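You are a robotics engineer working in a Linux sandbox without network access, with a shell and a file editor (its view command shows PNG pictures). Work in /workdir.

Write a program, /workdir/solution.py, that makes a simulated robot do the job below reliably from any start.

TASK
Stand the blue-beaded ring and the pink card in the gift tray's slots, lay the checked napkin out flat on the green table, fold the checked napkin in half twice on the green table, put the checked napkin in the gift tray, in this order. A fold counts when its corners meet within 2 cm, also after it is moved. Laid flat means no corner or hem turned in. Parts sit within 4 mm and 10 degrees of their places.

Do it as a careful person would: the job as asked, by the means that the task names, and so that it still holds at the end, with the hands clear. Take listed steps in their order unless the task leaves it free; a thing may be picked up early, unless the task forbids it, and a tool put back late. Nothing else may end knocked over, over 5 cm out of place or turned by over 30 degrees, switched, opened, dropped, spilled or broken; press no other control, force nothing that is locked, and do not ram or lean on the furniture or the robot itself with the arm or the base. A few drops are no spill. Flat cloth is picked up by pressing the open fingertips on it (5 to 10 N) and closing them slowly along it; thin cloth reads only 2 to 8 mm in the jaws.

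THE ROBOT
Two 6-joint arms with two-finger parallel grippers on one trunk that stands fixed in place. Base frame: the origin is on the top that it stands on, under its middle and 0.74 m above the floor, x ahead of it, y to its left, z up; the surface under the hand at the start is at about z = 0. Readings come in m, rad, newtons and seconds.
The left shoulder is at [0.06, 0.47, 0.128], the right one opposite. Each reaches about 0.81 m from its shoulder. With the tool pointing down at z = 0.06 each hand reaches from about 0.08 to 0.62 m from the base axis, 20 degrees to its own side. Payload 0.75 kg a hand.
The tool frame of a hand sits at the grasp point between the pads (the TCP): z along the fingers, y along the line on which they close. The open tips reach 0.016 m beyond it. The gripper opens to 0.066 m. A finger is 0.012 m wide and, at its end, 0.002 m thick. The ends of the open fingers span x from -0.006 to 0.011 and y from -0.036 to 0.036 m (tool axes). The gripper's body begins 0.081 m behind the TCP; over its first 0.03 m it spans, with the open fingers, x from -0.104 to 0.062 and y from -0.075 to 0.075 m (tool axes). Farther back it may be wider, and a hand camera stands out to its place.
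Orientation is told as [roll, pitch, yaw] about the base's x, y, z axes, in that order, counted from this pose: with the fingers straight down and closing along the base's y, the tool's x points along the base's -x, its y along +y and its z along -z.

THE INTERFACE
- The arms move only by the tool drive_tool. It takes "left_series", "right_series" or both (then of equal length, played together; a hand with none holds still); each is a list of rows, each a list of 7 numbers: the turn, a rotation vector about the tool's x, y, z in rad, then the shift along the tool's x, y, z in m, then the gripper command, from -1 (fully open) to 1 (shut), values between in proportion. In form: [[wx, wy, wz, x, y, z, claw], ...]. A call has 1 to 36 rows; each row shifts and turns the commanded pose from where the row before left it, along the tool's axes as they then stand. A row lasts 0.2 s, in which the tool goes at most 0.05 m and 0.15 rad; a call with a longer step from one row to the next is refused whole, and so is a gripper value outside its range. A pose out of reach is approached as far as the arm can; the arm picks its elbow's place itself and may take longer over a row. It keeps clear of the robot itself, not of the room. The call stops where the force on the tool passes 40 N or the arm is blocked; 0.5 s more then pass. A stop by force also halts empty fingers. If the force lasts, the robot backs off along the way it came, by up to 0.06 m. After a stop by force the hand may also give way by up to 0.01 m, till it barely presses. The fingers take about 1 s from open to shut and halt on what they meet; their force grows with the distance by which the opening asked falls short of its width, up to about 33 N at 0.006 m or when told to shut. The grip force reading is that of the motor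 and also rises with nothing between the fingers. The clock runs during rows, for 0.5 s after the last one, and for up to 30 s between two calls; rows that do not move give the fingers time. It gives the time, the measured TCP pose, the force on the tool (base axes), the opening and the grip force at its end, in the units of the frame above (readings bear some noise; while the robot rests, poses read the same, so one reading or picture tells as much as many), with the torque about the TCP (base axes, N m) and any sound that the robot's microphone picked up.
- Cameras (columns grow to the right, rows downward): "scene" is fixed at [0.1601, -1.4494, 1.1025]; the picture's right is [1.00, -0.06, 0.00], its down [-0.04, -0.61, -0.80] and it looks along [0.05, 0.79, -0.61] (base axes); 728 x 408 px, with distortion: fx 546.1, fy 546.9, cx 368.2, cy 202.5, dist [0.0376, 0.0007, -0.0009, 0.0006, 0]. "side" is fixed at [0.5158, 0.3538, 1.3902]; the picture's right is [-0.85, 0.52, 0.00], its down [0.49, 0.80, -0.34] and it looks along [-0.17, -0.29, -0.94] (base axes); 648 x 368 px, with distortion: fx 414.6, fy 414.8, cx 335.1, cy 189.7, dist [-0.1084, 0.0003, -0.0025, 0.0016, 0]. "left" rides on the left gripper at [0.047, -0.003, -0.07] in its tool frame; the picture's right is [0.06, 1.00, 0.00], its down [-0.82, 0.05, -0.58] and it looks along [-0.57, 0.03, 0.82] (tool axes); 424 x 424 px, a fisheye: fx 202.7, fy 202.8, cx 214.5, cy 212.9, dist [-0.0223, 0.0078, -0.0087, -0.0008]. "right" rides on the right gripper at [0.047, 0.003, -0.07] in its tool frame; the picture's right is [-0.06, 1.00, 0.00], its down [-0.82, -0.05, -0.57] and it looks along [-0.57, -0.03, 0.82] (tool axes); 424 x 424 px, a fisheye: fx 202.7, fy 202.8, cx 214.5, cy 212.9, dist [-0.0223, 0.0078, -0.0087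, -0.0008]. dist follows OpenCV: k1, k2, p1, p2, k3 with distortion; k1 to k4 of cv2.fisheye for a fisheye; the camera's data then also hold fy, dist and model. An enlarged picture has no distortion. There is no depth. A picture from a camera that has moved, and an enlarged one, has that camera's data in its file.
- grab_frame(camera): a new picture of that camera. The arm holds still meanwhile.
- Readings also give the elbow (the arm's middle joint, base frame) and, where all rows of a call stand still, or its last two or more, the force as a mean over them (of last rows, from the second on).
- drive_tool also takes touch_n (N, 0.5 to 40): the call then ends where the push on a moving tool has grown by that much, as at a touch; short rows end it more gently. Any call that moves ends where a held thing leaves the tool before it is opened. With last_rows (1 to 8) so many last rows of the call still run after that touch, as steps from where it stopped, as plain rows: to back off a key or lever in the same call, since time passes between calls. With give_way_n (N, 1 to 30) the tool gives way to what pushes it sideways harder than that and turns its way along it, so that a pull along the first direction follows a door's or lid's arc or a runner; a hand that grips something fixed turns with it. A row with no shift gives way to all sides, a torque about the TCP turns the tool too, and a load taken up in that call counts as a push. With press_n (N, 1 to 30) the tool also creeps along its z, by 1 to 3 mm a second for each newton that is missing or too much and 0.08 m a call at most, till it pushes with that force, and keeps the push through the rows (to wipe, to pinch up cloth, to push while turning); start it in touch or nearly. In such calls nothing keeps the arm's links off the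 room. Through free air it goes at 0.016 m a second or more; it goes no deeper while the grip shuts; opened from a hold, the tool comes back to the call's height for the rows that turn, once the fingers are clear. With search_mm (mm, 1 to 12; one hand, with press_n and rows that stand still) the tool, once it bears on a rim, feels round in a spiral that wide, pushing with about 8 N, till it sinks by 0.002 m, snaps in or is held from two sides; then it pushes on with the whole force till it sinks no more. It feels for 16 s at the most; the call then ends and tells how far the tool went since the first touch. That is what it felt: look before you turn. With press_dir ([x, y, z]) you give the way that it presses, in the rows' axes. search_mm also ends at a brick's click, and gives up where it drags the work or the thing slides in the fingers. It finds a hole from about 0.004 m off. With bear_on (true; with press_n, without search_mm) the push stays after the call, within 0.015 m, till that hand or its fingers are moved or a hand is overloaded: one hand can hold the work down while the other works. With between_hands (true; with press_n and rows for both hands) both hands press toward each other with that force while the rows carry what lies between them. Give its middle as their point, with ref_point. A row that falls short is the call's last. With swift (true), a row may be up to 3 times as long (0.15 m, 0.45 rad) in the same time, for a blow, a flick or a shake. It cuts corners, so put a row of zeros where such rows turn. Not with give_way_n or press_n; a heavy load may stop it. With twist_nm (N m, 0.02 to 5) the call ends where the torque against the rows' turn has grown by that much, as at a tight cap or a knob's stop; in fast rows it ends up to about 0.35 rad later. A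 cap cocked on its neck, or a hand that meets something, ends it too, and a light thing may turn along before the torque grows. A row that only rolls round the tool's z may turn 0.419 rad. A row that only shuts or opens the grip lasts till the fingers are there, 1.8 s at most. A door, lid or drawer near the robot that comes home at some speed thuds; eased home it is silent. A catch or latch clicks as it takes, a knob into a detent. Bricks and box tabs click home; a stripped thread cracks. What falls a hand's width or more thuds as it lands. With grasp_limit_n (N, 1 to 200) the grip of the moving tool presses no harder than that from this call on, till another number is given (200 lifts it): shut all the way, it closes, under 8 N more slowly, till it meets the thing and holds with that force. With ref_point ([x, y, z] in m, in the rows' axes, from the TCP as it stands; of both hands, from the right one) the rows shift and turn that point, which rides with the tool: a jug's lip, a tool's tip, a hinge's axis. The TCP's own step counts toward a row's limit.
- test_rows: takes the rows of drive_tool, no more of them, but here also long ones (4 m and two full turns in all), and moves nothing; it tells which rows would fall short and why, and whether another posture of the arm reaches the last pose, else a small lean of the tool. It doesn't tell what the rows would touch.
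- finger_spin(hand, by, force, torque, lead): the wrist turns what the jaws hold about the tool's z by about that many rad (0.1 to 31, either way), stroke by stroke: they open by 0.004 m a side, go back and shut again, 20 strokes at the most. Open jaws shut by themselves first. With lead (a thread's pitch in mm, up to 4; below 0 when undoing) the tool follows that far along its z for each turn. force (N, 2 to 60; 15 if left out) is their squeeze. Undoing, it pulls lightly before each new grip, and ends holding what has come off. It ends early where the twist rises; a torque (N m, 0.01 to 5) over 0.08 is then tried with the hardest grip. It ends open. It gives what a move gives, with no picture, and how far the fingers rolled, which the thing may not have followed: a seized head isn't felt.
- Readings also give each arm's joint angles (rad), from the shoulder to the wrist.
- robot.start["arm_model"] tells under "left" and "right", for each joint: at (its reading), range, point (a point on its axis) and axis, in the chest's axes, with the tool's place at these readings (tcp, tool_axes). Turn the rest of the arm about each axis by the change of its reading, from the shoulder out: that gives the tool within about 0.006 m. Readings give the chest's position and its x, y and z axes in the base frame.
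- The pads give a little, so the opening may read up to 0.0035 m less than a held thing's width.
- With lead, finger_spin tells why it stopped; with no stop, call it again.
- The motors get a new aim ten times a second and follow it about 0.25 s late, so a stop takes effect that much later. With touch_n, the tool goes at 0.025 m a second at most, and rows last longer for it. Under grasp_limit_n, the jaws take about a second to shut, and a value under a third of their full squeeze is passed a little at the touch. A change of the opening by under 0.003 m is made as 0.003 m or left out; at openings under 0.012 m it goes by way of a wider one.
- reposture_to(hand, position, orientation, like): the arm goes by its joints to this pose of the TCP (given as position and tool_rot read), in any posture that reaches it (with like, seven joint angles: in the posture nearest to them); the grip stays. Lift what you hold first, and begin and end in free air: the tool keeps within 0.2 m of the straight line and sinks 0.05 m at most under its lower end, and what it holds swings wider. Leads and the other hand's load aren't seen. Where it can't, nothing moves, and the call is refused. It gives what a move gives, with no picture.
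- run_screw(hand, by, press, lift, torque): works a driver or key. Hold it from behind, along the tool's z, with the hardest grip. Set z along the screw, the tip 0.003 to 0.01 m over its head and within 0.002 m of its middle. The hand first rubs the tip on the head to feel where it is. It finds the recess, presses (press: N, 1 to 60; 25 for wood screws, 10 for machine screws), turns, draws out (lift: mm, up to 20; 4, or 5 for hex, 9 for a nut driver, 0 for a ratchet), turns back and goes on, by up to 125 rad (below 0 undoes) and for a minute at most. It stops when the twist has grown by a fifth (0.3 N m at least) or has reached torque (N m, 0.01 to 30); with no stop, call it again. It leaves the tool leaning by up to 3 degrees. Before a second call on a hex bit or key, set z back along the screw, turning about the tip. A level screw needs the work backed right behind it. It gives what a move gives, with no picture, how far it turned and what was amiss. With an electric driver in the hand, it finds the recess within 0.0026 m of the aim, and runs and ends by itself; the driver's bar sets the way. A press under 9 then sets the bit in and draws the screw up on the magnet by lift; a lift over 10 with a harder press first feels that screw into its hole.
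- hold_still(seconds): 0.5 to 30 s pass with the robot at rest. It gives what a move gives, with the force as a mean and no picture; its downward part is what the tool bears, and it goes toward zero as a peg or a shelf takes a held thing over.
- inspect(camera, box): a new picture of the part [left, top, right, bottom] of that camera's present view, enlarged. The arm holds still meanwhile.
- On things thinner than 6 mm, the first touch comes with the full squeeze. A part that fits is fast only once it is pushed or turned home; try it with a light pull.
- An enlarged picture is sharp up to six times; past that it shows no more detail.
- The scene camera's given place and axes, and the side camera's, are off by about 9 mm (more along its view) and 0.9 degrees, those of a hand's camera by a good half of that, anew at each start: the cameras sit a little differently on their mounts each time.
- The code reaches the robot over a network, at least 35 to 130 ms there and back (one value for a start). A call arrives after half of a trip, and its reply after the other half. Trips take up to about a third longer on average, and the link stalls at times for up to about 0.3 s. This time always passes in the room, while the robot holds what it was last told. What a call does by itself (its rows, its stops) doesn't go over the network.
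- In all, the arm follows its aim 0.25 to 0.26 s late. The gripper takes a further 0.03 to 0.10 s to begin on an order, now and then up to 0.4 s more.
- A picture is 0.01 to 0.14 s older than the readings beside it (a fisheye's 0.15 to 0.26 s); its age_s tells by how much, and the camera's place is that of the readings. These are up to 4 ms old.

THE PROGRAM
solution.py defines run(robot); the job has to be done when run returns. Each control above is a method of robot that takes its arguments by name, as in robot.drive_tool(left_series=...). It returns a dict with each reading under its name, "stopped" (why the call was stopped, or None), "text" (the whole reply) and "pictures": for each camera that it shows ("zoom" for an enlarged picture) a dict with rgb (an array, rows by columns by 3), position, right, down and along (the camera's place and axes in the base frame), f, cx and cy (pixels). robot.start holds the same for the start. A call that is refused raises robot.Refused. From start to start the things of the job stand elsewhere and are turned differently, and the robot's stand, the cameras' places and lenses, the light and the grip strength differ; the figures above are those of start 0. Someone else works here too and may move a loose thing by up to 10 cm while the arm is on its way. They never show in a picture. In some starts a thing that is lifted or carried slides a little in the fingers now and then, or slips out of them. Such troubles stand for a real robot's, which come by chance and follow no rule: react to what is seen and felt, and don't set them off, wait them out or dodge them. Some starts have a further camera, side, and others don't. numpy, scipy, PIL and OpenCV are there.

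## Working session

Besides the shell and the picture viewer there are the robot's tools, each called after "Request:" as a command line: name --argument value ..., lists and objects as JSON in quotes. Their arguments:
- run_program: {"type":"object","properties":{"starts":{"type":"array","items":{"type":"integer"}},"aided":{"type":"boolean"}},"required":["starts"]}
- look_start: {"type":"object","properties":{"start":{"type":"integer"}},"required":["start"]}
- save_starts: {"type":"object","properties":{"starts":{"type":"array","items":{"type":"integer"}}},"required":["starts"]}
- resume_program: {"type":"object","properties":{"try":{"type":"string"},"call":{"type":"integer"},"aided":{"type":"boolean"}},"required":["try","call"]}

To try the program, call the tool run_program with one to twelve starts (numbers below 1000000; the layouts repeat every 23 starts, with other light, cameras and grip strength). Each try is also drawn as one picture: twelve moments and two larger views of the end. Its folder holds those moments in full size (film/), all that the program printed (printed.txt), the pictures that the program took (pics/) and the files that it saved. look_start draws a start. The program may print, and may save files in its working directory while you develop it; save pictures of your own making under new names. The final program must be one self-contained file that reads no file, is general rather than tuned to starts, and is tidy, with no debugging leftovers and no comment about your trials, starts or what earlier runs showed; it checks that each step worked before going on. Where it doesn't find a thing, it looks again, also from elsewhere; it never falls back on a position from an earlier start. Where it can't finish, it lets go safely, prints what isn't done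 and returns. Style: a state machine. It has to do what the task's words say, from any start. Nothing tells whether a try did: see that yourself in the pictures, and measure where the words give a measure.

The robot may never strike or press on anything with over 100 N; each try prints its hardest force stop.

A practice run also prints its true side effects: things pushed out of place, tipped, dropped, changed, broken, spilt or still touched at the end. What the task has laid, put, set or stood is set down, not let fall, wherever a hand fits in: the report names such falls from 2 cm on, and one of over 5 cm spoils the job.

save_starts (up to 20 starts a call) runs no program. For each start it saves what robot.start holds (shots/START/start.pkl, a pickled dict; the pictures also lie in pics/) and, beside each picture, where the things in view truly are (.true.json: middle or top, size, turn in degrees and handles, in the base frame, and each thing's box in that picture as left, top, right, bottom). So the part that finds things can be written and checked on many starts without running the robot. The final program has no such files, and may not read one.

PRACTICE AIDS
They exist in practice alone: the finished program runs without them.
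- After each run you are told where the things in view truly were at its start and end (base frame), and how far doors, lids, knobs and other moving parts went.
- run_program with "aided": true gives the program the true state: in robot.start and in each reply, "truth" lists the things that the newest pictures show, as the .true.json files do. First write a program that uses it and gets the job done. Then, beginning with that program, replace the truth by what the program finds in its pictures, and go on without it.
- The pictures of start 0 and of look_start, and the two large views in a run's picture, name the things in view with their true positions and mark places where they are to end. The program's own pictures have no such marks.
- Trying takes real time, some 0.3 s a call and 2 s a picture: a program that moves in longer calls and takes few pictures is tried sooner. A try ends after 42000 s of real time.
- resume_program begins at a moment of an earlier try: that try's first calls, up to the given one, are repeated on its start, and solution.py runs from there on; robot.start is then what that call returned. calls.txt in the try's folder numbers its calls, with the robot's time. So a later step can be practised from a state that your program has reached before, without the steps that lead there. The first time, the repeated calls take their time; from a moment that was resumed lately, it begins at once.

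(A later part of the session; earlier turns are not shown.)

```bash
cd /workdir && cat src/f_map.py dev/exp.py dev/job.py dev/aided.py dev/harness.py dev/build.py dev/dry.sh dev/sum.py
```

```text
from f_things import *

# ---------------------------------------------------------------------------- the napkin, seen from above

SIDE = 0.34                 # of the napkin
BITE = 0.046                # the jaws' opening for a pinch

Corner = namedtuple("Corner", "index p outward angle true")
Grip = namedtuple("Grip", "p across")       # where to pinch, and the bearing along which the jaws close
# Corners, lengths of the sides, how far the outline strays from the sides, and how far it stays from each corner.
Quad = namedtuple("Quad", "corners sides strays cuts")
Hem = namedtuple("Hem", "merit grips inward length lengthwise")         # lengthwise grips close along the hem


def checks(image, mask):
    """For each cell a number whose angle is four times that of the checks, and whose size is up to one."""
    def blur(values, width, order=0):
        return ndimage.gaussian_filter(values.astype(np.float32), width, order)

    image = (image - blur(image * mask, 5) / np.maximum(blur(mask, 5), 1e-3)) * mask
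    saddle = blur(image, 2, (0, 2)) - blur(image, 2, (2, 0)) + 2j * blur(image, 2, (1, 1))
    return mask * saddle ** 2 / np.maximum(blur(np.abs(saddle) ** 2, 4), 1e-4)


def fit_line(points):
    """A point on the line through these points, and its direction from the first toward the last."""
    direction = np.linalg.svd(points - points.mean(0), full_matrices=False)[2][0]
    return points.mean(0), direction * np.sign(direction @ (points[-1] - points[0]))


def crossing(first, second):
    (a, u), (b, v) = first, second
    return a + u * np.cross(b - a, v)[2] / np.cross(u, v)[2]


class TopView:
    """The napkin as several pictures show it, laid onto a grid at the height of a level."""

    CELL = 0.002

    def __init__(self, pictures, room, level=0.002, centre=(0.37, 0.02), size=(0.8, 1.25)):
        self.origin = at_height(np.asarray(centre[:2]) - np.asarray(size) / 2, level)
        points = self.points(np.moveaxis(np.indices((np.array(size) / self.CELL).astype(int))[::-1], 0, -1))
        total, cloth, weave = (np.zeros(points.shape[:2], kind) for kind in (float, float, complex))
        bed = box_distance(room.boxes["bed"], points) < 0.005
        self.rgb = np.zeros(points.shape)  # dev
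        for picture in pictures:
            view = picture.view()
            pixels = view.project(points)
            blue, red = sample(picture.blue, pixels), sample(picture.red, pixels)
            free = in_sight(picture, points) & (sample(picture.light, pixels) > 0.25)
            weight = np.minimum(ndimage.distance_transform_edt(free) / 10, 1) ** 2
            weight *= (view.p[2] / norm(points - view.p)) ** 4 / norm(points - view.p) ** 2
            share = np.clip((red + 0.5 * blue) / 0.195, 0, 1) * (blue > red)
            share[bed] = ndimage.binary_closing(blue - red > 0.25, np.ones((9, 9)))[bed]
            total += weight
            cloth += weight * share
            weave += weight * checks(blue - red, ndimage.binary_erosion(free & (share > 0.5)))
            self.rgb += weight[..., None] * np.stack([sample(picture.rgb[..., k], pixels) for k in range(3)], -1)  # dev
        seen = total > 0.02
        total = np.maximum(total, 1e-9)
        self.rgb /= total[..., None]  # dev
        self.share, self.weave = cloth / total, weave / total
        self.bare = ndimage.binary_dilation(seen & (self.share < 0.5), iterations=3) * 1.0
        cloth = ndimage.binary_opening(seen & (room.distance(points, ["bed"]) > 0) & (self.share >= 0.5))
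        found = blobs(ndimage.binary_fill_holes(cloth), 500)
        if not found:
            raise Unseen("the napkin is not in view")
        self.mask = max(found, key=lambda blob: np.abs(self.weave[blob]).sum())
        self.depth = (ndimage.distance_transform_edt(self.mask) - 0.5) * self.CELL
        self.cloth = self.points(pixels_of(self.mask))
        self.area, self.middle = len(self.cloth) * self.CELL ** 2, self.cloth.mean(0)
        self.outline = self.trace()

    def points(self, cells):
        return self.origin + self.CELL * np.concatenate([cells[..., ::-1], 0 * cells[..., :1]], -1)

    def cells(self, points):
        return (np.asarray(points) - self.origin)[..., 1::-1] / self.CELL

    def trace(self):
        """Points round the napkin, a cell apart and counter-clockwise."""
        fine = cv2.resize(ndimage.gaussian_filter(self.mask.astype(np.float32), 0.7), None, fx=3, fy=3) > 0.5
        contour = max(cv2.findContours(fine.astype(np.uint8), cv2.RETR_EXTERNAL, cv2.CHAIN_APPROX_NONE)[0], key=len)
        points = ndimage.gaussian_filter1d(self.points((contour[:, 0] - 1) / 3), 2, axis=0, mode="wrap")
        along = np.r_[0, np.cumsum(norm(np.diff(points, axis=0)))]
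        return np.array([np.interp(np.arange(0, along[-1], self.CELL), along, c) for c in points.T]).T

    def at(self, index):
        return self.outline[np.asarray(index) % len(self.outline)]

    def grain(self, point, radius=0.018):
        """Bearing of the checks round a point, up to quarter turns, and how plain it is."""
        weave = self.weave[self.mask][norm(self.cloth - point) < radius]
        return -np.angle(weave.sum()) / 4, abs(weave.sum()) / max(np.abs(weave).sum(), 1e-9)

    def corners(self, span=13):
        """The outline's convex corners; true ones are square, with both sides along the checks."""
        index = np.arange(len(self.outline))
        back, on = (unit(self.at(index + k * span) - self.at(index + k * 2)) for k in (-1, 1))
        turn = np.arctan2(np.cross(-back, on)[:, 2], (-back * on).sum(1))
        corners = []
        for i in np.flatnonzero((turn > 0.5) & (turn == ndimage.maximum_filter1d(turn, span, mode="wrap"))):
            sides = [fit_line(self.at(i + k * np.arange(3, span + 1))) for k in (-1, 1)]
            p, inward = crossing(*sides), unit(sides[0][1] + sides[1][1])
            p = p if norm(p - self.at(i)) < 0.008 else self.at(i)
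            angle = np.arccos(np.clip(sides[0][1] @ sides[1][1], -1, 1))
            grain, plain = self.grain(p + 0.025 * inward)
            askew = abs(wrap(bearing(inward) + np.pi / 4 - grain, np.pi / 2))
            square = np.exp(-((angle - 1.52) / 0.35) ** 2 - (askew / 0.3) ** 2) * min(1, 0.4 + plain)
            pointed = 0.6 * np.clip((1.3 - angle) / 0.3, 0, 1)
            if sample(self.bare, self.cells(self.at(i + np.arange(-span, span + 1)))).min() > 0.5:
                corners.append(Corner(i, p, -inward, angle, max(square, pointed)))
        return corners

    def has_room(self, grip):
        """Whether both open fingertips would stand on the cloth."""
        tips = [grip.p + a * (BITE / 2 + 0.003) * heading(grip.across) + b * 0.006 * heading(grip.across + np.pi / 2)
                for a in (1, -1) for b in (1, -1)]
        return sample(self.depth, self.cells(tips)).min() > 0.003

    def grip_at(self, indices, lengthwise):
        """The first grip across or along the outline, at one of these places, that has room."""
        sense = np.sign(indices[-1] - indices[0])
        for i in indices:
            along = fit_line(self.at(i + sense * np.arange(-4, 13)))[1]
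            inward = sense * np.cross(Z, along)
            grip = Grip(self.at(i) + 0.013 * inward, bearing(along)) if lengthwise else Grip(
                self.at(i) + (BITE / 2 + 0.009) * inward, bearing(inward))
            if self.has_room(grip):
                return grip
        return None

    def straight_run(self, corner, sense, corners):
        """The places of the outline from a corner on, for as long as it runs about straight."""
        run = corner.index + sense * np.arange(int(1.06 * SIDE / self.CELL))
        for end in range(20, len(run)):
            points = self.at(run[:end]) - corner.p
            if np.abs(np.cross(unit(points[-1]), points)[:, 2]).max() > 0.008 + 0.04 * norm(points[-1]):
                break
        last = [(k, other) for other in corners for k in range(max(20, end - 20), min(end + 5, len(run)))
                if (run[k] - other.index) % len(self.outline) == 0]
        return (run[:last[0][0] + 1], last[0][1].true) if last else (run[:end - 8], 0.0)

    def hems(self):
        """Straight stretches of the outline to spread the napkin by, the likeliest whole hems first."""
        corners, hems = self.corners(), []
        for corner, sense in itertools.product(corners, (1, -1)):
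            run, true = self.straight_run(corner, sense, corners)
            a, b = self.at(run[[0, -1]])
            length = norm(b - a)
            if length < 0.12:
                continue
            inward = sense * np.cross(Z, unit(b - a))
            grains = [self.grain(p + 0.014 * inward, 0.015)[0] for p in self.at(run[6:-6:8])]
            along = np.mean(np.abs(wrap(np.array(grains) - bearing(b - a), np.pi / 2)) < 0.3)
            merit = length / SIDE * (0.4 + along) + 0.5 * (corner.true + true) - 0.1 * inward[0]
            for lengthwise, least, reach in ((False, 0.1, 0.016), (True, 0.16, 0.034)):
                grips = [self.grip_at(ends[4:len(run) // 2], lengthwise) for ends in (run, run[::-1])]
                if None not in grips and norm(grips[0].p - grips[1].p) > least:
                    short = sum(max(abs((grip.p - end) @ unit(b - a)) - reach, 0) for grip, end in zip(grips, (a, b)))
                    hems.append(Hem(merit - 6 * short + 3 * lengthwise * (length - 0.24), grips, inward, length, lengthwise))
        return sorted(hems, key=lambda hem: -hem.merit)

    def quad(self):
        """Straight sides fitted to the outline."""
        corners = np.c_[cv2.boxPoints(cv2.minAreaRect(self.outline[:, :2].astype(np.float32))), [self.origin[2]] * 4]
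        for _ in range(3):
            along = unit(np.roll(corners, -1, 0) - corners)
            off = np.abs(np.cross(along, self.outline[:, None] - corners)[..., 2])
            apart = norm(self.outline[:, None] - corners)
            inner = apart.min(1) > 0.012 + 1.4 * apart.min(0).clip(0, 0.03)[apart.argmin(1)]
            points = [self.outline[inner & (off.argmin(1) == k)] for k in range(4)]
            if min(map(len, points)) < 10:
                return Quad(corners, np.zeros(4), 1.0, np.ones(4))
            sides = [fit_line(side) for side in points]
            corners = np.array([crossing(sides[k - 1], sides[k]) for k in range(4)])
        return Quad(corners, norm(np.roll(corners, -1, 0) - corners), off.min(1)[inner].max(),
                    norm(self.outline[:, None] - corners).min(0))

    def across(self, facing):
        """The middles of the side that about faces a way, and of the side opposite."""
        corners = self.quad().corners
        middles = (corners + np.roll(corners, -1, 0)) / 2
        k = np.argmax(unit(middles - corners.mean(0)) @ facing)
        return middles[k], middles[k - 2]
"""dev: capped runs with the truth deciding what is flat or folded"""
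from job import *
import g_cloth, f_map
TCAP=[760]
def true_folds(d):
    t=d.truth['checked napkin']; C=np.array(t['own_corners']); D=np.sort(norm(C[:,None]-C),1)
    if D.max()<0.0205: return 2
    if D[:,1].max()<0.02 and D[:,2].min()>0.3: return 1
    if D[:,1].min()>0.329 and t['lies_open']>=0.96: return 0
    return None
def sides(d):
    t=d.truth['checked napkin']; C=np.array(t['own_corners']); c=C.mean(0); o=np.argsort(np.arctan2(*(C-c)[:,1::-1].T))
    return ' '.join('%d:%s'%(i,(C[i]*1e3).round().astype(int)) for i in o)
def gated(d,job,cap,gate=True,films=True):
    own=g_cloth.folds_of; log0=HOOK[0]
    def log(tag,*a):
        if tag=='napkin':
            log0(tag,a[0],(own(a[0].quad()),true_folds(d)))
            if d.truth['checked napkin']['lies_open']>0.8: print('     ',sides(d))
            return
        if tag=='state' and d.t>TCAP[0]: i_job.STATES.update({k:State(0,None) for k in('flatten','ring','card')})
        if tag=='centre': print(f' {d.n} centre',*[np.round(x,4) if not isinstance(x,Arm) else '' for x in a]); return
        if tag=='taut':
            log0(tag,*a)
            if films: film(d,'taut',('scene',),[0.42,0,0.2],0.27); print('     hang',sides(d))
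            return
        if tag=='laid':
            if films: film(d,'laid',('scene',),[0.38,0,0.03],0.24); print(f' {d.n} laid',ntr(d)[1],sides(d))
            return
        log0(tag,*a)
    HOOK[0]=log
    if gate: i_job.folds_of=lambda quad: true_folds(d)
    i_job.STATES['inspect_napkin']=State(job.visits['inspect_napkin']+cap,'inspect_napkin')
    i_job.STATES['flatten']=State(job.visits['flatten']+cap-1,'inspect_napkin')
def batch(variants,cap):
    def go(robot):
        v=variants[startno()]; V.update(v); d=begin(robot); print('variant',v)
        job=Job(d); d.body=job.body; hook(d,job); gated(d,job,cap,gate=False)
        finish=job.finish; job.finish=lambda:None; job.__dict__.pop('finish'); Job.finish,fin=(lambda s:None),Job.finish
        job.run()
        if job.visits['inspect_napkin']==0:
            print('RIGID FAILED',job.done); job.recover(Trouble('x'),False); job.room.boxes.pop('napkin',None); job.run('inspect_napkin')
        fin(job); report(d)
    return guarded(go)
"""dev wrapper: the job with logging against the truth"""
from aided import *
import i_job
from i_job import *
NAMES={'cornered ring':'blue-beaded ring','ring':'blue-beaded ring','fallen ring':'blue-beaded ring','card':'pink card','stand':'card stand','block':'ring block','full stand':'card stand'}
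def tr(d,n):
    t=d.truth.get(NAMES[n]); return '%s %s y%.0f t%.0f'%(n,(np.array(t['centre'])*1e3).round().astype(int),t['yaw'],t['tilt']) if t else ''
def ntr(d):
    t=d.truth.get('checked napkin')
    if not t or 'own_corners' not in t: return None,''
    C=np.array(t['own_corners']); D=norm(C[:,None]-C)*1e3
    s='open %.2f top %.0f'%(t['lies_open'],t['top_z']*1e3)
    if D.max()<60: s+=' worst %.0f '%D.max()+' '.join(str((c*1e3).round().astype(int)) for c in C[np.argsort(-C[:,2])])
    elif np.sort(D,1)[:,1].max()<50: s+=' pairs %.0f %.0f '%(np.sort(D,1)[:,1].min(),np.sort(D,1)[:,1].max())+' '.join(str((c*1e3).round().astype(int)) for c in C[np.lexsort((-C[:,2],C[:,1]>C[:,1].mean()))])
    return C,s
def hook(d,job,verbose=1):
    b=job.body; cur=['ring']; store=[]; os.makedirs('v',exist_ok=True); last={}
    def dump(name,obj):
        b.robot=None; pickle.dump(obj,open(name,'wb')); b.robot=d
    def peek():
        if d.truth: d.inspect(camera='right',box=[150,150,270,270])
    import g_cloth
    if not hasattr(g_cloth,'ov0'): g_cloth.ov0=g_cloth.overview
    def ov(body,c):
        last['pics']=g_cloth.ov0(body,c); return last['pics']
    g_cloth.overview=ov
    def log(tag,*a):
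        if tag=='state':
            print(f'{d.n} t{d.t:.0f} == {a[0]}')
            if a[0]!='inspect_napkin': dump(f'c{d.n:03d}.pkl',(d.n,d.start,d.truth,job,a[0]))
        elif tag=='trouble':
            import traceback; print('   at','<'.join(f'{f.name}:{f.lineno}' for f in traceback.extract_tb(a[0].__traceback__)[:0:-1]))
        elif tag=='fit':
            p,name,f,q,f0=a; cv2.imwrite(f'v/{d.n:03d}_{name.replace(" ","")}_{p.arm.name}.png',fitpic(p)[...,::-1])
            if name in NAMES: cur[0]=name
            dump(f'v/{d.n:03d}_fit.pkl',(b,name,p.arm.name,p.data,p.q,p.width,f0,f,dict(d.truth)))
            print(f' {d.n} fit {p.arm.name[0]} {name} {told(f,f0)} q{q:.2f}', '|',tr(d,cur[0]))
        elif tag=='gripped': print(f' {d.n} gripped {a[0].gap} lean {np.degrees(np.arccos(min(1,-a[0].pose.R[2,2]))):.0f}')
        elif tag in('at','down'): print(f' {d.n} {tag}',told(a[1]))
        elif tag=='slot': peek(); print(f' {d.n} {a[1]}',told(a[2]),a[0].force.round(),'|',tr(d,cur[0]))
        elif tag=='any ring': print(f' {d.n} any ring',told(a[0]),round(a[1],2),'|',tr(d,'ring'))
        elif tag=='napkin':
            tv=a[0]; C,s=ntr(d); q,_,dev,cuts=tv.quad(); last['tv']=tv; last['C']=C; last['f']=f'v/{d.n:03d}_top.png'
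            print(f' {d.n} NAP area {tv.area:.4f} dev {dev*1e3:.0f} sides',(norm(np.roll(q,-1,0)-q)*1e3).round().astype(int),'folds',a[1],'|',s,'cuts',(cuts*1e3).round().astype(int))
            cv2.imwrite(last['f'],draw(tv,C)); dump(f'v/{d.n:03d}_top.pkl',(b,[(p.arm.name,p.data,p.q,p.width) for p in last['pics']],C))
        elif tag in('hem','trail'):
            pts=[g.p for g in a[0].grips] if tag=='hem' else [p.p for p in a[0].values()]
            print(f' {d.n} {tag}','%.2f%s'%(a[0].merit,'L' if a[0].lengthwise else '') if tag=='hem' else [x.name for x in a[0]],*[(p[:2]*1e3).round().astype(int) for p in pts])
            cv2.imwrite(last['f'],draw(last['tv'],last['C'],pts))
        elif tag=='press': last['press']=[((x.pose.p-P.p)*1e3).round(1).tolist() for x,P in a[0].items()]
        elif tag=='shut': last['shut']=[x.gap for x in a[0]]
        elif tag=='lifted': print(f' {d.n} pinch',last['press'],last.get('shut'),[x.gap for x in a[0]])
        elif tag in('cloth','slid'):
            if d.truth:
                if tag=='cloth' and a[0] in('ridge',): keep(d,a[0],b.zoom(b.left,at_height(b.right.pose.p+0.05*Y,0.01),0.045))
                else: film(d,a[0] if a else tag,('scene',),at_height(np.mean([x.pose.p for x in b.arms if x.pose.p[2]<0.15],0),0.02),0.16)
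                C=ntr(d)[0]; print(f' {d.n}',tag,*a,*['%s %.4f'%((x.pose.p*1e3).round().astype(int),x.gap) for x in b.arms if x.pose.p[2]<0.15],'|',*[(c*1e3).round().astype(int) for c in C])
        elif tag=='taut': print(f' {d.n} span {a[0]:.3f} -> {a[1]:.3f}',[x.gap for x in b.arms])
        elif tag=='laid':
            if job.folds>0: peek(); print(f' {d.n} laid',ntr(d)[1])
        elif tag in('calibrated','tray'): print(' ',tag,*a)
    HOOK[0]=log
def report(d): print('END',int(d.t),'calls',d.n,*[tr(d,n) for n in('ring','card','stand','block')],ntr(d)[1])
def whole(robot):
    d=begin(robot); job=Job(d); d.body=job.body; hook(d,job); job.run(); report(d)
def go_on(robot,path,state=None):
    d=begin(robot); d.n,d.start,T,job,st=pickle.load(open(path,'rb')); d.truth={**T,**d.truth}; d.body=job.body; job.body.robot=d
    hook(d,job); return d,job,state or st
from harness import *
from e_body import *
def room_from_truth(b,d):
    for k in ('blue-beaded ring','pink card','ring block','card stand','gift tray'):
        t=d.truth.get(k)
        if t: b.room.boxes[k]=Box(np.array(t['centre']),np.radians(t['yaw']),t['size'][:2],t['foot_top_z'][1])
def boot(robot):
    d=begin(robot); b=d.body=Body(d)
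    fake=type(robot).__name__=='Fake'
    if fake: robot.body=b; sys.stdout=sys.__stdout__
    for a in b.arms: b.synchronise(a)
    pics=survey(b)
    if fake:
        t=d.truth['green table_top']['top']; table=np.array([0,0.745,t[1]+0.62,0.08,0.62-t[1]]); tray=np.r_[d.truth['gift tray']['centre'][:2],0]; m=0
    else:
        tray=guess_tray(pics); table,tray,m=calibrate(b.arms,pics,tray)
    for a in b.arms: b.greens[a]=np.median([p.green for p in pics if p.arm is a],0)
    b.room.table=table; room_from_truth(b,d)
    print(table,tray,m)
    return d,b,pics,tray
def nap(d,tag=''):
    t=d.truth['checked napkin']; print(tag,'t',d.t,'call',d.n,'real',round(time.time()-d.t0),t.get('own_corners'),t.get('lies_open'),t.get('top_z'))
    return np.array(t['own_corners']),np.array(t['centre'])
from g_cloth import *
def draw(tv,truth=None,marks=(),crop=0.27):
    im=np.clip(tv.rgb*[140,160,125],0,255).astype(np.uint8)[...,::-1]; im=cv2.resize(im,None,fx=2,fy=2)
    u=lambda p: tuple(int(round(v)) for v in tv.cells(p)*2+0.5)
    if tv.area:
        o=tv.outline
        for p in o[::2]: cv2.circle(im,u(p),0,(0,255,255),-1)
        for c in tv.corners():
            col=(0,0,255) if c.true>0.45 else (0,0,0); cv2.line(im,u(c.p),u(c.p+0.02*c.outward),col,2)
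            cv2.putText(im,str(int(np.degrees(c.angle))),u(c.p+0.025*c.outward),0,0.4,col,1)
        for k,h in enumerate(tv.hems()[:3]):
            col=[(0,128,255),(0,200,0),(200,200,0)][k]
            for g in h.grips: cv2.line(im,u(g.p-BITE/2*heading(g.across)),u(g.p+BITE/2*heading(g.across)),col,2 if k==0 else 1)
            cv2.putText(im,'%.2f'%h.merit,u((h.grips[0].p+h.grips[1].p)/2),0,0.55,(0,0,0),2); cv2.line(im,u(h.grips[0].p),u(h.grips[1].p),col,1)
        mid=u((o.min(0)+o.max(0))/2)
    else: mid=(im.shape[1]//2,im.shape[0]//2)
    for i,p in enumerate([] if truth is None else truth): cv2.circle(im,u(p),5,(255,0,255),1); cv2.putText(im,str(i),u(p),0,0.45,(255,0,255),1)
    for p in marks: cv2.drawMarker(im,u(p),(0,140,255),0,12,2)
    h=int(crop*1000); return cv2.getRectSubPix(im,(2*h,2*h),mid)[::-1,::-1].copy() if 0 else cv2.getRectSubPix(im,(2*h,2*h),mid)

def logged(d,b,tag,pics,marks=(),**k):
    tv=TopView(pics,b.room,**k); C,c=nap(d,tag) if 'own_corners' in d.truth['checked napkin'] else (None,None)
    os.makedirs('v',exist_ok=True); cv2.imwrite(f'v/{d.n:03d}_{tag}_top.png',draw(tv,C,marks))
    b.robot=None; pickle.dump((b,[(p.arm.name,p.data,p.q,p.width) for p in pics],C),open(f'v/{d.n:03d}_{tag}.pkl','wb')); b.robot=d
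    return tv
def load_view(f):
    b,P,C=pickle.load(open(f,'rb')); pics=[]
    for name,data,q,w in P:
        a=getattr(b,name); a.q=q; a.gap=w; pics.append(Picture(a,data,b.greens[a]))
    return b,pics,C
def guarded(go):
    def run(robot):
        try: go(robot)
        except Exception:
            import traceback; e=sys.exc_info(); print('FAIL',repr(e[1])[:200],'<'.join(f'{f.name}:{f.lineno}' for f in traceback.extract_tb(e[2])[:0:-1]))
    return run
def startno():
    import re; m=re.search(r'start(\d+)',os.getcwd()); return int(m.group(1)) if m else 0

def shots(d,b,tray):
    """close pictures of ring, card and slots"""
    L,R=b.arms; out=[]
    ring,card=(d.truth[k] for k in('blue-beaded ring','pink card'))
    navy=at_height(tray,0.035)+0.1225*heading(tray[2])+0.0575*heading(tray[2]+np.pi/2); pink=navy-0.115*heading(tray[2]+np.pi/2)
    for t,turn,slot,ryaw in((ring,0,navy,0),(ring,np.pi/2,navy,1.5),(card,np.pi/2,pink,0),(card,0,pink,1.5)):
        p=at_height(t['centre'],0.125); yaw=np.radians(t['yaw'])+turn
        cl=b.ranked(L,[L.upright(p,yaw+h) for h in(0,np.pi)]); cr=b.ranked(R,[R.upright(slot+0.06*Z,ryaw)])
        if not cl: continue
        b.travel({L:cl[0].q,R:cr[0].q})
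        for a,q,r in((L,np.array(t['centre']),0.07),(R,slot,0.065)):
            z=b.zoom(a,q,r); out.append((a.name,t['name'],z.data,z.q,z.width)); keep(d,'shot',z)
    b.robot=None; pickle.dump((b,out,d.truth,tray),open('shots.pkl','wb')); b.robot=d

def fitpic(p,frame=None,size=300):
    im=p.data['rgb'].copy(); e,m=refine.last
    for u,k in zip(e.pixels,m): cv2.circle(im,tuple(np.round(u).astype(int).tolist()),2,(0,255,0) if abs(k)<0.0007 else (255,0,0),-1)
    return im
def told(f,g=None):
    if g is not None: f=compose(inverse(g),f)
    return '%s %s'%((f.p*1e3).round(1),np.degrees(rotvec(f.R)).round(1))
import sys,os,time,pickle,glob
sys.path.insert(0,'/workdir/src')
import numpy as np
np.set_printoptions(precision=4,suppress=True,linewidth=200)
class Dev:
    """logs calls; keeps the newest truth"""
    def __init__(s,robot,base=0):
        s._r=robot; s.start=robot.start; s.Refused=robot.Refused; s.n=base; s.truth={}; s.body=None; s.moves=[]; s.t=robot.start.get('t',0); s.t0=time.time()
        s._truth(robot.start)
    def _truth(s,r):
        for t in r.get('truth') or []: s.truth[t['name']+('_top' if 'top' in t else '')]=t
    def __getattr__(s,name):
        f=getattr(s._r,name)
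        def call(**k):
            r=f(**k); s.n+=1; s._truth(r); s.t=r.get('t',s.t)
            if 'text' in r and name not in('grab_frame','inspect'):
                std=('t','position','tool_rot','force','moment','grip_width','gripper_force','joint angles','elbow','chest position','chest axes','mean force','stops so far','hardest press of base, trunk or arm so far')
                ex=[l for l in r['text'].split('\n') if l and l.split(':')[0].replace('left_','').replace('right_','') not in std and 'joints allow' not in l]
                if ex: print('   !!',s.n,ex)
            return r
        return call
    def save(s,name,obj):
        b=s.body; b.robot=None
        pickle.dump((s.n,s.start,s.truth,b,obj),open(name+'.pkl','wb')); b.robot=s
        print('CHECKPOINT',name,'call',s.n,'t',s.t,'real',round(time.time()-s.t0))
def begin(robot):
    sys.stdout=open('out.txt','w',buffering=1)
    return Dev(robot)
def resume(robot,path):
    d=begin(robot); d.n,d.start,T,d.body,obj=pickle.load(open(path,'rb')); d.truth={**T,**d.truth}; d.body.robot=d
    return d,d.body,obj
def film(d,tag,cams=('side','scene'),at=None,half=0.25):
    import cv2
    from cam import Cam
    for c in cams:
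        if c not in d.start['pictures']: continue
        C=Cam(d.start['pictures'][c]); at=np.array([0.35,0.05,0.1] if at is None else at); u=C.proj(at); h=C.f[0]*half/np.linalg.norm(at-C.p); H,W=C.rgb.shape[:2]
        box=[int(max(0,u[0]-h*1.2)),int(max(0,u[1]-h)),int(min(W,u[0]+h*1.2)),int(min(H,u[1]+h))]
        im=d.inspect(camera=c,box=box)['pictures']['zoom']['rgb']
        os.makedirs('v',exist_ok=True); cv2.imwrite(f'v/{d.n:03d}_{tag}_{c}.png',im[...,::-1])
def keep(d,tag,pic):
    import cv2
    os.makedirs('v',exist_ok=True); cv2.imwrite(f'v/{d.n:03d}_{tag}_{pic.arm.name}.png',pic.data['rgb'][...,::-1])
"""concatenate src into a single file"""
import re,sys
order='a_head b_arm c_picture d_calib e_body f_things f_map g_cloth h_parts i_job'.split()
out=[]
for name in order:
    lines=open(f'/workdir/src/{name}.py').read().split('\n'); skip=None; kept=[]
    for l in lines:
        ind=len(l)-len(l.lstrip())
        if skip is not None:
            if l.strip()=='' or ind>skip: continue
            skip=None
        if re.match(r'from [a-z]_\w+ import \*',l) or l.strip().startswith('LOG('): continue
        if l.rstrip().endswith('# dev'):
            if l.strip().startswith('def '): skip=ind
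            continue
        kept.append(l.rstrip())
    out.append('\n'.join(kept).strip('\n'))
text='\n\n\n'.join(out)+'\n'
text=re.sub(r'\n{4,}','\n\n\n',text)
assert 'LOG' not in text and '# dev' not in text
compile(text,'solution.py','exec')
open(sys.argv[1] if len(sys.argv)>1 else '/workdir/solution.py','w').write(text)
print(len(text.split('\n')),'lines')
#!/bin/bash
cd /workdir/dev; export OMP_NUM_THREADS=1 OPENBLAS_NUM_THREADS=1
echo "$@" | tr ' ' '\n' | xargs -P2 -I{} sh -c 'python dry.py {} 2>&1 | grep -v "CHECK\|^\[" | cut -c1-330 | tr "\n" " " | sed "s/\(end [0-9]*\).*/\1/; s/=== start//"; echo' | grep . | sort -n
import sys,re,glob
for f in sorted(glob.glob('/workdir/runs/%s_start*/out.txt'%sys.argv[1]),key=lambda f:int(re.search(r'start(\d+)',f).group(1))):
    s=re.search(r'start(\d+)',f).group(1)
    if sys.argv[2:] and s not in sys.argv[2:]: continue
    out=[]; last=None; rep=0
    for l in open(f):
        l=l.strip(); m=None
        if l.startswith('variant'): out.append(l[8:])
        elif m:=re.match(r'(\d+) NAP area (\S+) dev (\d+) sides \[(.*?)\] folds (.*?) \| open (\S+) top (\d+)(?: (pairs \d+ \d+|worst \d+))?.*cuts \[(.*?)\]',l):
            o=float(m[6]); sd=sorted(map(int,m[4].split()))
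            out.append('\n   %s:%d%%'%(m[1],o*100)+(' d%s s%d-%d t%s c%d'%(m[3],sd[0],sd[-1],m[7],max(map(int,m[9].split()))) if o>0.85 or m[8] else '')+(' '+m[8] if m[8] else '')+('' if m[5] in('(None, None)','None') else ' F'+m[5].replace(' ','')))
        elif m:=re.match(r'\d+ hem (\S+)',l): out.append('H'+m[1])
        elif re.match(r'\d+ trail',l): out.append('T')
        elif m:=re.match(r'\d+ t\d+ == (turn_out_corner|first_fold|place_napkin|second_fold|stow_napkin)',l): out.append({'turn_out_corner':'TUG','first_fold':'FOLD1','place_napkin':'slide','second_fold':'FOLD2','stow_napkin':'STOW'}[m[1]])
        elif m:=re.match(r'\d+ span 0\.(\d+) -> 0\.(\d+)',l): out.append(m[1]+'>'+m[2])
        elif re.match(r'[a-z_ ]+: ',l) or l.startswith(('FAIL','RIGID','Not done','All done')):
            l=l.replace('; the commanded pose is now the measured one','')[:70]
            if l!=last: out.append('['+l+']')
            last=l
    print('##',s,' '.join(out).replace(' \n   ',' | '))
```

```bash
cd /workdir && time dev/dry.sh $(seq 0 22)
```

```text
 0 ri r13 ca l0 ca r4 ch st l0 cl l13 cl in bl l9 All done. {'stand': 0, 'block': 0} t 165 cpu 21 
 1 ri l4 ri r4 ca l4 ca r4 ch st l4 cl in bl All done. {'stand': 0} t 156 cpu 7 
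 2 ri l17 ri r4 ca l4 ca r4 ch st l4 cl in bl All done. {'stand': 0} t 154 cpu 11 
 3 ri l0 ri r4 ca l17 ca r4 ch st l17 cl in bl All done. {'stand': 0} t 151 cpu 24 
 4 ri l9 ri r4 ca l4 ca r4 ch st l0 cl l13 cl in bl l9 All done. {'stand': 0, 'block': 0} t 177 cpu 15 
 5 ri l4 ri r4 ca l0 ca r4 ch st l4 cl in bl All done. {'stand': 0} t 150 cpu 11 
 6 ri l13 ri r4 ca l13 ca r4 ch st l9 cl in bl All done. {'stand': 11} t 156 cpu 10 
 7 ri l0 ri r4 ca l13 ca r4 ch st l9 cl in bl All done. {'stand': 0} t 148 cpu 9 
 8 ri l17 ri r4 ca l4 ca r4 ch st l4 cl in bl All done. {'stand': 0} t 157 cpu 16 
 9 ri l17 ri r4 ca l4 ca r4 ch st l4 cl in bl All done. {'stand': 0} t 153 cpu 7 
 10 ri l17 ri r4 ca l13 ca r4 ch st l9 cl in bl All done. {'stand': 11} t 152 cpu 11 
 11 ri l0 ri r4 ca l4 ca r4 ch st l0 cl in bl All done. {'stand': 0} t 159 cpu 12 
 12 ri l0 ri r4 ca l21 ca r4 ch st l26 cl l4 cl in bl l4 All done. {'stand': 0, 'block': 0} t 174 cpu 24 
 13 ri r9 ca l4 ca r4 ch st l4 cl in bl All done. {'stand': 0} t 138 cpu 6 
 14 ri l9 ri r4 ca l4 ca r4 ch st l4 cl in bl All done. {'stand': 0} t 154 cpu 11 
 15 ri l4 ri r4 ca l4 ca r4 ch st l4 cl in bl All done. {'stand': 0} t 148 cpu 8 
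 16 ri l4 ri r4 ca ca l21 ca r4 ch st l13 cl in bl All done. {'stand': 27} t 168 cpu 38 
 17 ri l0 ri r4 ca l4 ca r4 ch st l4 cl l4 cl in bl l4 All done. {'stand': 0, 'block': 0} t 176 cpu 13 
 18 ri l34 ri r4 ca l17 ca r4 ch st l13 cl l13 cl in bl l13 All done. {'stand': 0, 'block': 0} t 182 cpu 19 
 19 ri r21 ca l4 ca r4 ch st l4 cl l4 cl in bl l4 All done. {'stand': 0, 'block': 0} t 161 cpu 14 
 20 ri l0 ri r4 ca ca l17 ca r4 ch st l17 cl l4 cl in bl l4 All done. {'stand': 27, 'block': 0} t 194 cpu 27 
 21 ri l0 ri r4 ca ca l13 ca r4 ch st l9 cl in bl All done. {'stand': 27} t 165 cpu 27 
 22 ri l0 ri r4 ca l4 ca r4 ch st l0 cl l4 cl in bl l4 All done. {'stand': 0, 'block': 0} t 185 cpu 12 
real	3m16.599s
user	6m24.122s
sys	0m3.665s
```

```bash
cd /workdir && cat src/e_body.py; cat /tmp/t_dry2.py; cat dev/gates.py
```

```text
from d_calib import *

# ---------------------------------------------------------------------------- motion

ROW_SHIFT, ROW_TURN, ROWS = 0.038, 0.125, 36    # longest row that is planned, and rows in a call
CEILING = 0.075                                 # hands that travel keep above this
ARM_BASE = np.array([0.1, 0.08])                # radius and height of the room that an arm's base takes
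NEAR_MISS = re.compile(r"\(row (\d+):[^)]*short by 0\.0(0[0-3]\d*)? m and 0\.0([0-6]\d*)? rad")     # a row that is passed over

Box = namedtuple("Box", "centre yaw size top")
Choice = namedtuple("Choice", "cost pose q")


def box_distance(box, points):
    local = (points - at_height(box.centre, 0)) @ rot(box.yaw * Z)
    return outside(np.abs(local) - [box.size[0] / 2, box.size[1] / 2, box.top])


class Room:
    """What the arms have to keep clear of. Walls may rise from the table's far and left edges."""

    def __init__(self, shoulders):
        self.shoulders = shoulders
        self.table = np.array([0.0, 0.72, 0.57, 0.07, 0.6])
        self.frames, self.homes = {}, {}    # of the loose things: where they are, and where they were first grasped
        self.boxes = {"mast": Box(-0.02 * X, 0.0, (0.09, 0.045), 1.0),
                      "mast's foot": Box(np.zeros(3), 0.0, (0.1, 0.1), 0.1)}

    def distance(self, points, skip=()):
        """How far points are from the walls and the things on the table."""
        gaps = [self.table[1 + k] - 0.005 - points @ heading(self.table[0] + k * np.pi / 2) for k in (0, 1)]
        gaps += [drum_distance(shoulder, ARM_BASE, points) for shoulder in self.shoulders]
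        return np.min(gaps + [box_distance(box, points) for name, box in self.boxes.items() if name not in skip], axis=0)

    def on_table(self, points):
        """How far points are inside the table's edges."""
        return np.min([self.table[1 + k] - points @ heading(self.table[0] + k * np.pi / 2) for k in range(4)], axis=0)

    def clearance(self, balls, floor=0.0, skip=()):
        """Least gap of an arm's balls to the room; its fingers may touch the table, but no raised floor."""
        centres, radii = balls
        above = (centres[:, 2] - radii - floor)[:None if floor else Arm.SOLID]
        return min((self.distance(centres, skip) - radii).min(), above.min())


def gap_between(balls, others):
    return (norm(balls[0][:, None] - others[0]) - balls[1][:, None] - others[1]).min()


class Body:
    """Moves both arms by poses that the hands truly are to have, and takes pictures."""

    def __init__(self, robot):
        self.robot = robot
        self.left, self.right = self.arms = [Arm(robot.start, name) for name in ("left", "right")]
        self.room = Room([arm.shoulder for arm in self.arms])
        self.greens = {}

    def other(self, arm):
        return self.right if arm is self.left else self.left

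    def note(self, reply):
        for arm in self.arms:
            arm.read(reply)
        return reply

    def synchronise(self, arm):
        """Make the arm's commanded pose known, by sending it to where it is."""
        p, R = arm.reading
        turn = Rotation.from_matrix(R @ DOWN).as_euler("xyz")
        arm.take_reading_as_command()
        self.note(self.robot.reposture_to(hand=arm.name, position=(p - R @ TIP).tolist(),
                                          orientation=turn.tolist(), like=np.insert(arm.q, 2, 0.0).tolist()))

    def clearance(self, postures, floor=0.0, skip=()):
        """Least gap of the arms at these joint angles to the room and to the other arm."""
        balls = {arm: arm.balls(postures.get(arm, arm.goal)) for arm in self.arms}
        gaps = [self.room.clearance(balls[arm], floor, skip) for arm in postures]
        return min(gaps if "arms" in skip else gaps + [gap_between(*balls.values()) - 0.01])

    def ranked(self, arm, poses, costs=None, skip=()):
        """Those poses that the arm has reach and room for, with their cost and joint angles, easiest first."""
        choices = []
        for pose, cost in zip(poses, np.zeros(len(poses)) if costs is None else costs):
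            q = arm.solve(pose)
            room = -1 if q is None else self.room.clearance(arm.balls(q), skip=skip)
            if room > 0.003:
                cost += (np.exp(-room / 0.015) + np.exp(-arm.margin(q) / 0.15) + 0.5 * (1 + pose.R[2, 2])
                         + 0.05 * norm(q - arm.goal) + 0.03 * q[5] ** 2)
                choices.append(Choice(cost, pose, q))
        return sorted(choices, key=lambda choice: choice.cost)

    def play(self, tracks, free=True, **options):
        """Run tracks, each a list of joint angles and openings; a short one waits at its end."""
        series, marks, length = {arm: [] for arm in tracks}, [], max(len(track) for track in tracks.values())
        for i in range(length):
            steps = {arm: (arm.command, *arm.order(*track[min(i, len(track) - 1)])) for arm, track in tracks.items()}
            parts = max(rows_between(old, new, 0.047, 0.145) for old, new, _ in steps.values())
            marks += [i] * parts
            for arm, (old, new, claw) in steps.items():
                poses = [blend(old, new, k / parts) for k in range(parts + 1)]
                series[arm] += [drive_row(a, b, claw) for a, b in zip(poses, poses[1:])]
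        for first in range(0, len(marks), ROWS):
            reply = self.note(self.robot.drive_tool(
                **{arm.name + "_series": rows[first:first + ROWS] for arm, rows in series.items()}, **options))
            if reply["stopped"] or "approached as far as" in reply["text"]:
                for arm in tracks:
                    arm.berth += 0.005 * ("the robot's body" in reply["text"])
                    self.synchronise(arm)
                near_miss = not reply["stopped"] and NEAR_MISS.search(reply["text"])
                if near_miss:
                    done = marks[first + int(near_miss[1]) - 1] + 1
                    rest = {arm: track[done:] or track[-1:] for arm, track in tracks.items()}
                    return self.play(rest, free, **options) if done < length else None
                for arm in tracks:
                    arm.push = np.zeros(3)
                why = reply["stopped"] or "a row fell short"
                raise Lost(why) if "left the tool" in why else Stopped(why)
        for arm in tracks if free else ():
            arm.learn()

    def plan(self, paths, starts, step=ROW_SHIFT, skip=()):
        """Joint angles, row by row, that take the hands in straight lines through equally long lists of poses."""
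        corners = {arm: [arm.pose_at(starts[arm])] + list(path) for arm, path in paths.items()}
        least = min(0.0, self.clearance(starts, skip=skip) - 0.002)
        rows = [starts]
        for k in range(min(map(len, paths.values()))):
            count = max(rows_between(*corner[k:k + 2], step, ROW_TURN) for corner in corners.values())
            for t in np.arange(1, count + 1) / count:
                poses = {arm: blend(*corner[k:k + 2], t) for arm, corner in corners.items()}
                rows.append({arm: arm.solve(pose, rows[-1][arm]) for arm, pose in poses.items()})
                if any(q is None for q in rows[-1].values()) or self.clearance(rows[-1], skip=skip) < least:
                    raise NoWay(f"no way through {[pose.p.round(2).tolist() for pose in poses.values()]}")
        return {arm: [row[arm] for row in rows[1:]] for arm in paths}

    def run(self, plans, widths=None, rest=0, **options):
        self.play({arm: [(q, (widths or {}).get(arm, arm.width)) for q in plan + plan[-1:] * rest]
                   for arm, plan in plans.items()}, **options)

    def follow(self, paths, step=ROW_SHIFT, skip=(), **options):
        self.run(self.plan(paths, {arm: arm.goal for arm in paths}, step, skip), **options)

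    def move(self, poses, **options):
        self.follow({arm: [pose] for arm, pose in poses.items()}, **options)

    def swing(self, stops):
        """Joint angles, row by row, that pass through these postures with each joint at an even pace."""
        rows = []
        for a, b in zip(stops, stops[1:]):
            ways = [[arm.pose_at(q) for q in np.linspace(a[arm], b[arm], 7)] for arm in a]
            pace = max(max(norm(v.p - u.p) / ROW_SHIFT, norm(rotvec(v.R @ u.R.T)) / ROW_TURN)
                       for way in ways for u, v in zip(way, way[1:]))
            count = max(1, int(np.ceil(6 * pace)))
            rows += [{arm: a[arm] + (b[arm] - a[arm]) * (i + 1) / count for arm in a} for i in range(count)]
        return rows

    def detours(self, starts, ends):
        """Lists of postures to pass through, the simplest first."""
        def raised(postures, by, apart):
            found = {arm: arm.solve(arm.upright(pose.p + by * Z + apart * arm.side * Y, yaw_of(pose.R)), q)
                     for arm, q in postures.items() for pose in [arm.pose_at(q)]}
            return {arm: postures[arm] if q is None else q for arm, q in found.items()}

        yield []
        lifts = [(raised(starts, *way), raised(ends, *way)) for way in ((0.06, 0), (0.06, 0.1), (0.15, 0))]
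        for first, last in lifts:
            yield from ([first], [last], [first, last])
            for arm in starts if len(starts) > 1 else ():
                yield [first, {**first, arm: last[arm]}, last]
        aside = {arm: np.r_[arm.parked[:5], (starts[arm][5] + ends[arm][5]) / 2] for arm in starts}
        for (first, _), (_, last) in itertools.product(lifts[1:], repeat=2):
            for arm in starts:
                yield [first, {**first, arm: aside[arm]}, {**last, arm: aside[arm]}, last]
            yield [first, aside, last]
        rng = np.random.default_rng(0)
        for _ in range(60):
            via = {arm: (first[arm] + last[arm]) / 2 + rng.normal(0, 0.35, 6) * [1, 1, 1, 0.5, 1, 1] for arm in starts}
            if all(arm.margin(q) > 0 for arm, q in via.items()):
                yield from ([via], [first, via, last])

    def travel(self, postures, widths=None, rest=1, skip=()):
        """Take the arms to these joint angles by a way that is well clear of everything."""
        starts = {arm: arm.goal for arm in postures}
        at_start, at_end = (self.clearance(stop, CEILING, skip) - 0.003 for stop in (starts, postures))
        for vias in self.detours(starts, postures):
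            rows = self.swing([starts, *vias, postures])
            if all(self.clearance(row, CEILING, skip) > min(0.02, at_start + 0.003 * i,
                                                            at_end + 0.003 * (len(rows) - 1 - i))
                   for i, row in enumerate(rows)):
                return self.run({arm: [row[arm] for row in rows] for arm in postures}, widths, rest)
        raise NoWay("no free way for the arms")

    def alone(self, arm, q):
        """Postures for this arm at q, with the other one out of the way."""
        return {arm: q, self.other(arm): self.other(arm).parked}

    def settle(self, poses, tolerance=0.001, tries=3, skip=()):
        """Move in free air, and correct till the fingertips are within a tolerance."""
        for _ in range(tries):
            poses = {arm: pose for arm, pose in poses.items() if norm(arm.pose.p - pose.p) > tolerance}
            if poses:
                self.move(poses, rest=1, skip=skip)

    def bear_down(self, arms, force):
        """From just above, lower the fingertips till they sink no more, and press with this force."""
        for arm in arms:
            arm.push = -force * Z
        for _ in range(10):
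            heights = {arm: arm.pose.p[2] for arm in arms}
            self.play({arm: [(arm.goal, arm.width)] * 2 for arm in arms}, free=False)
            arms = [arm for arm in arms if heights[arm] - arm.pose.p[2] > 0.0008]
            if not arms:
                return
            for arm in arms:
                sunk = shifted(arm.chain(arm.goal)[0], (arm.pose.p[2] - heights[arm]) * Z)
                arm.goal = arm.invert(sunk, arm.goal)[0]
        raise Trouble("the fingertips found nothing to bear on")

    def grip(self, widths, pace=None, **options):
        """Set the openings; with a pace, by about so much in each row."""
        count = 1 if pace is None else max(1, int(max(abs(w - arm.width) for arm, w in widths.items()) / pace))
        self.play({arm: [(arm.goal + 0.0003 * ((count - 1 - i) % 2), arm.width + (w - arm.width) * (i + 1) / count)
                         for i in range(count)] for arm, w in widths.items()}, free=False, **options)

    def look(self, arm):
        data = self.robot.grab_frame(camera=arm.name)["pictures"][arm.name]
        return Picture(arm, data, self.greens.get(arm))

    def zoom(self, arm, point, radius):
        """An enlarged picture of a ball around a point."""
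        view = View(self.robot.start["pictures"][arm.name], arm.camera_at(arm.q))
        half = view.focal[0] * min(np.arctan2(radius, norm(point - view.p)), 0.64)
        box = np.clip(view.project(point) + [[-half], [half]], 0, 2 * view.centre.min())
        data = self.robot.inspect(camera=arm.name, box=[int(v) for v in box.ravel()])["pictures"]["zoom"]
        return Picture(arm, data, self.greens.get(arm))


# Tips' x, y (toward the arm's own side) and z, the tool's yaw (inward) and lean, and the lean's bearing.
SURVEY = {"left": [(0.38, 0.33, 0.24, 0.3, 0.0, 0.3), (0.33, 0.34, 0.18, -0.9, 0.0, 0.0),
                   (0.36, 0.25, 0.16, 0.9, -0.3, 0.9), (0.30, 0.22, 0.20, 2.3, -0.1, 0.9),
                   (0.24, 0.12, 0.17, 2.6, 0.2, 2.0), (0.33, 0.00, 0.20, 1.5, 0.35, 1.2),
                   (0.42, -0.08, 0.15, 1.3, 0.75, 1.0), (0.27, -0.12, 0.16, 1.0, 0.7, 1.2)],
          "right": [(0.36, 0.16, 0.22, 0.9, 0.3, 0.9), (0.27, 0.14, 0.17, 2.4, 0.0, 0.9),
                    (0.26, 0.36, 0.24, 0.0, -0.2, 0.5), (0.38, 0.30, 0.14, -0.7, 0.0, 0.0),
                    (0.31, 0.32, 0.17, 0.9, -0.35, 0.6), (0.45, 0.36, 0.19, 0.1, -0.1, 0.3),
                    (0.33, 0.42, 0.20, -1.4, 0.2, -0.8), (0.42, 0.42, 0.13, 2.0, 0.3, 1.5)]}


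def survey(body, higher):
    """Pictures of the table from a round of postures, raised by so much."""
    pictures = []
    for stop in zip(*(SURVEY[arm.name] for arm in body.arms)):
        postures = {}
        for arm, (x, y, z, yaw, lean, toward) in zip(body.arms, stop):
            postures[arm] = arm.solve(Pose(np.array([x, arm.side * y, z + higher]),
                                           attitude(-arm.side * yaw, lean, -arm.side * toward)))
        body.travel(postures, widths=dict.fromkeys(body.arms, OPEN))
        pictures += [body.look(arm) for arm in body.arms]
    return pictures
import sys; sys.path[:0]=['/workdir','/workdir/dev','/workdir/src']
from job import *
from fake import Fake
import g_cloth
def load(s,n):
    b,pics,C=load_view(f'/workdir/runs/032_start{s}/v/{n:03d}_top.pkl'); tv=TopView(pics,b.room)
    r=Fake(s%23); r.body=b; b.robot=r
    for a in b.arms: a.cargo=None
    return b,tv,r
def taut(s):
    s.body.follow(s.abreast(s.up[-1:]*2,s.span+0.014),step=0.004,free=False); return s.span+0.012
for s,n in((23,201),(23,248),(37,268),(44,321),(34,225)):
    b,tv,r=load(s,n); t=time.time()
    for h in tv.hems()[:10]:
        lay=plan_spread(b,h,tv.middle)
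        if lay: break
    spread(b,lay,h); print(s,n,'spread',h.lengthwise,lay.neat,lay.ahead,round(r.t),'cpu',round(time.time()-t,1))
    b,tv,r=load(s,n); q=tv.quad()
    if folds_of(q)==0:
        t=time.time(); fold_first(b,q.corners); print('  fold',round(r.t),round(time.time()-t,1))
    for k in range(4):
        b,tv,r=load(s,n)
        try: free_corner(b,q.corners[k],unit(q.corners[k]-q.corners.mean(0)),0.015); print('  corner',k,q.corners[k].round(2),round(r.t))
        except Trouble as e: print('  corner',k,q.corners[k].round(2),e)
"""dev: outline features against the truth, for halves and quarters"""
import sys,glob,re; sys.path.insert(0,'/workdir/dev')
from aided import *
from multiprocessing import Pool
def one(f):
    try:
        b,P,C=pickle.load(open(f,'rb'))
        if C is None: return
        D=np.sort(norm(C[:,None]-C),1)
        kind=2 if D.max()<0.14 and np.median(D[:,1])<0.05 else 1 if D[:,1].max()<0.06 and D[:,2].min()>0.28 else None
        if kind is None: return
        b,pics,C=load_view(f); t=TopView(pics,b.room)
        return f,kind,C,t.quad(),t.outline
    except Exception as e: return
if __name__=='__main__':
    cache='/tmp/gates.pkl'; R=pickle.load(open(cache,'rb')) if os.path.exists(cache) else {}
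    fs=[f for f in sorted(glob.glob('/workdir/runs/0[5-9]*/v/*_top.pkl')+glob.glob('/workdir/runs/1*/v/*_top.pkl')) if f not in R]
    with Pool(2) as p: R.update(zip(fs,p.map(one,fs)))
    pickle.dump(R,open(cache,'wb')); m=lambda v:' '.join('%4.0f'%(1e3*x) for x in np.ravel(v))
    for K in(1,2):
      for r in R.values():
        if not r or r[1]!=K or r[0]<'/workdir/runs/'+(sys.argv[1:] or ['0'])[0]: continue
        f,kind,C,q,o=r; c=q.corners; name=re.sub(r'.*runs/(\d+)_start(\d+)/v/(\d+).*',r'\1/\2/\3',f)
        if q.strays>0.012: continue
        if kind==1:
            mid=(c+np.roll(c,-1,0))/2; k=norm(mid-C.mean(0)).argmin(); c=np.roll(c,-k,0); s=np.roll(q.sides,-k); cu=np.roll(q.cuts,-k)
            u=unit(c[1]-c[0]); v=np.cross(u,Z); T=[]
            for e in c[:2]:
                p=C[np.argsort(norm(C-e))[:2]]; p=p[np.argsort(p[:,2])]; dd=p[1]-p[0]; T+=[dd@u,dd@v,norm(dd)]
            print('%-11s open %s spine %s ends %s shear %s dev %s cuts %s | true'%(name,m(s[0]),m(s[2]),m(s[[3,1]]),m([(c[0]-c[3])@u,(c[1]-c[2])@u]),m(q.strays),m(cu[:2])),m(T[:3]),'|',m(T[3:]))
        else:
            k=norm(c-np.median(C,0)).argmin(); c=np.roll(c,-k,0); s=np.roll(q.sides,-k); cu=np.roll(q.cuts,-k); u=unit(c[1]-c[0]); v=np.cross(Z,u)
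            print('%-11s sides %s dev %s cuts %s | worst %s'%(name,m(s),m(q.strays),m(cu),m(norm(C[:,None]-C).max())),'|'.join(m([(p-c[0])@u,(p-c[0])@v]) for p in C[np.argsort(C[:,2])]))
```

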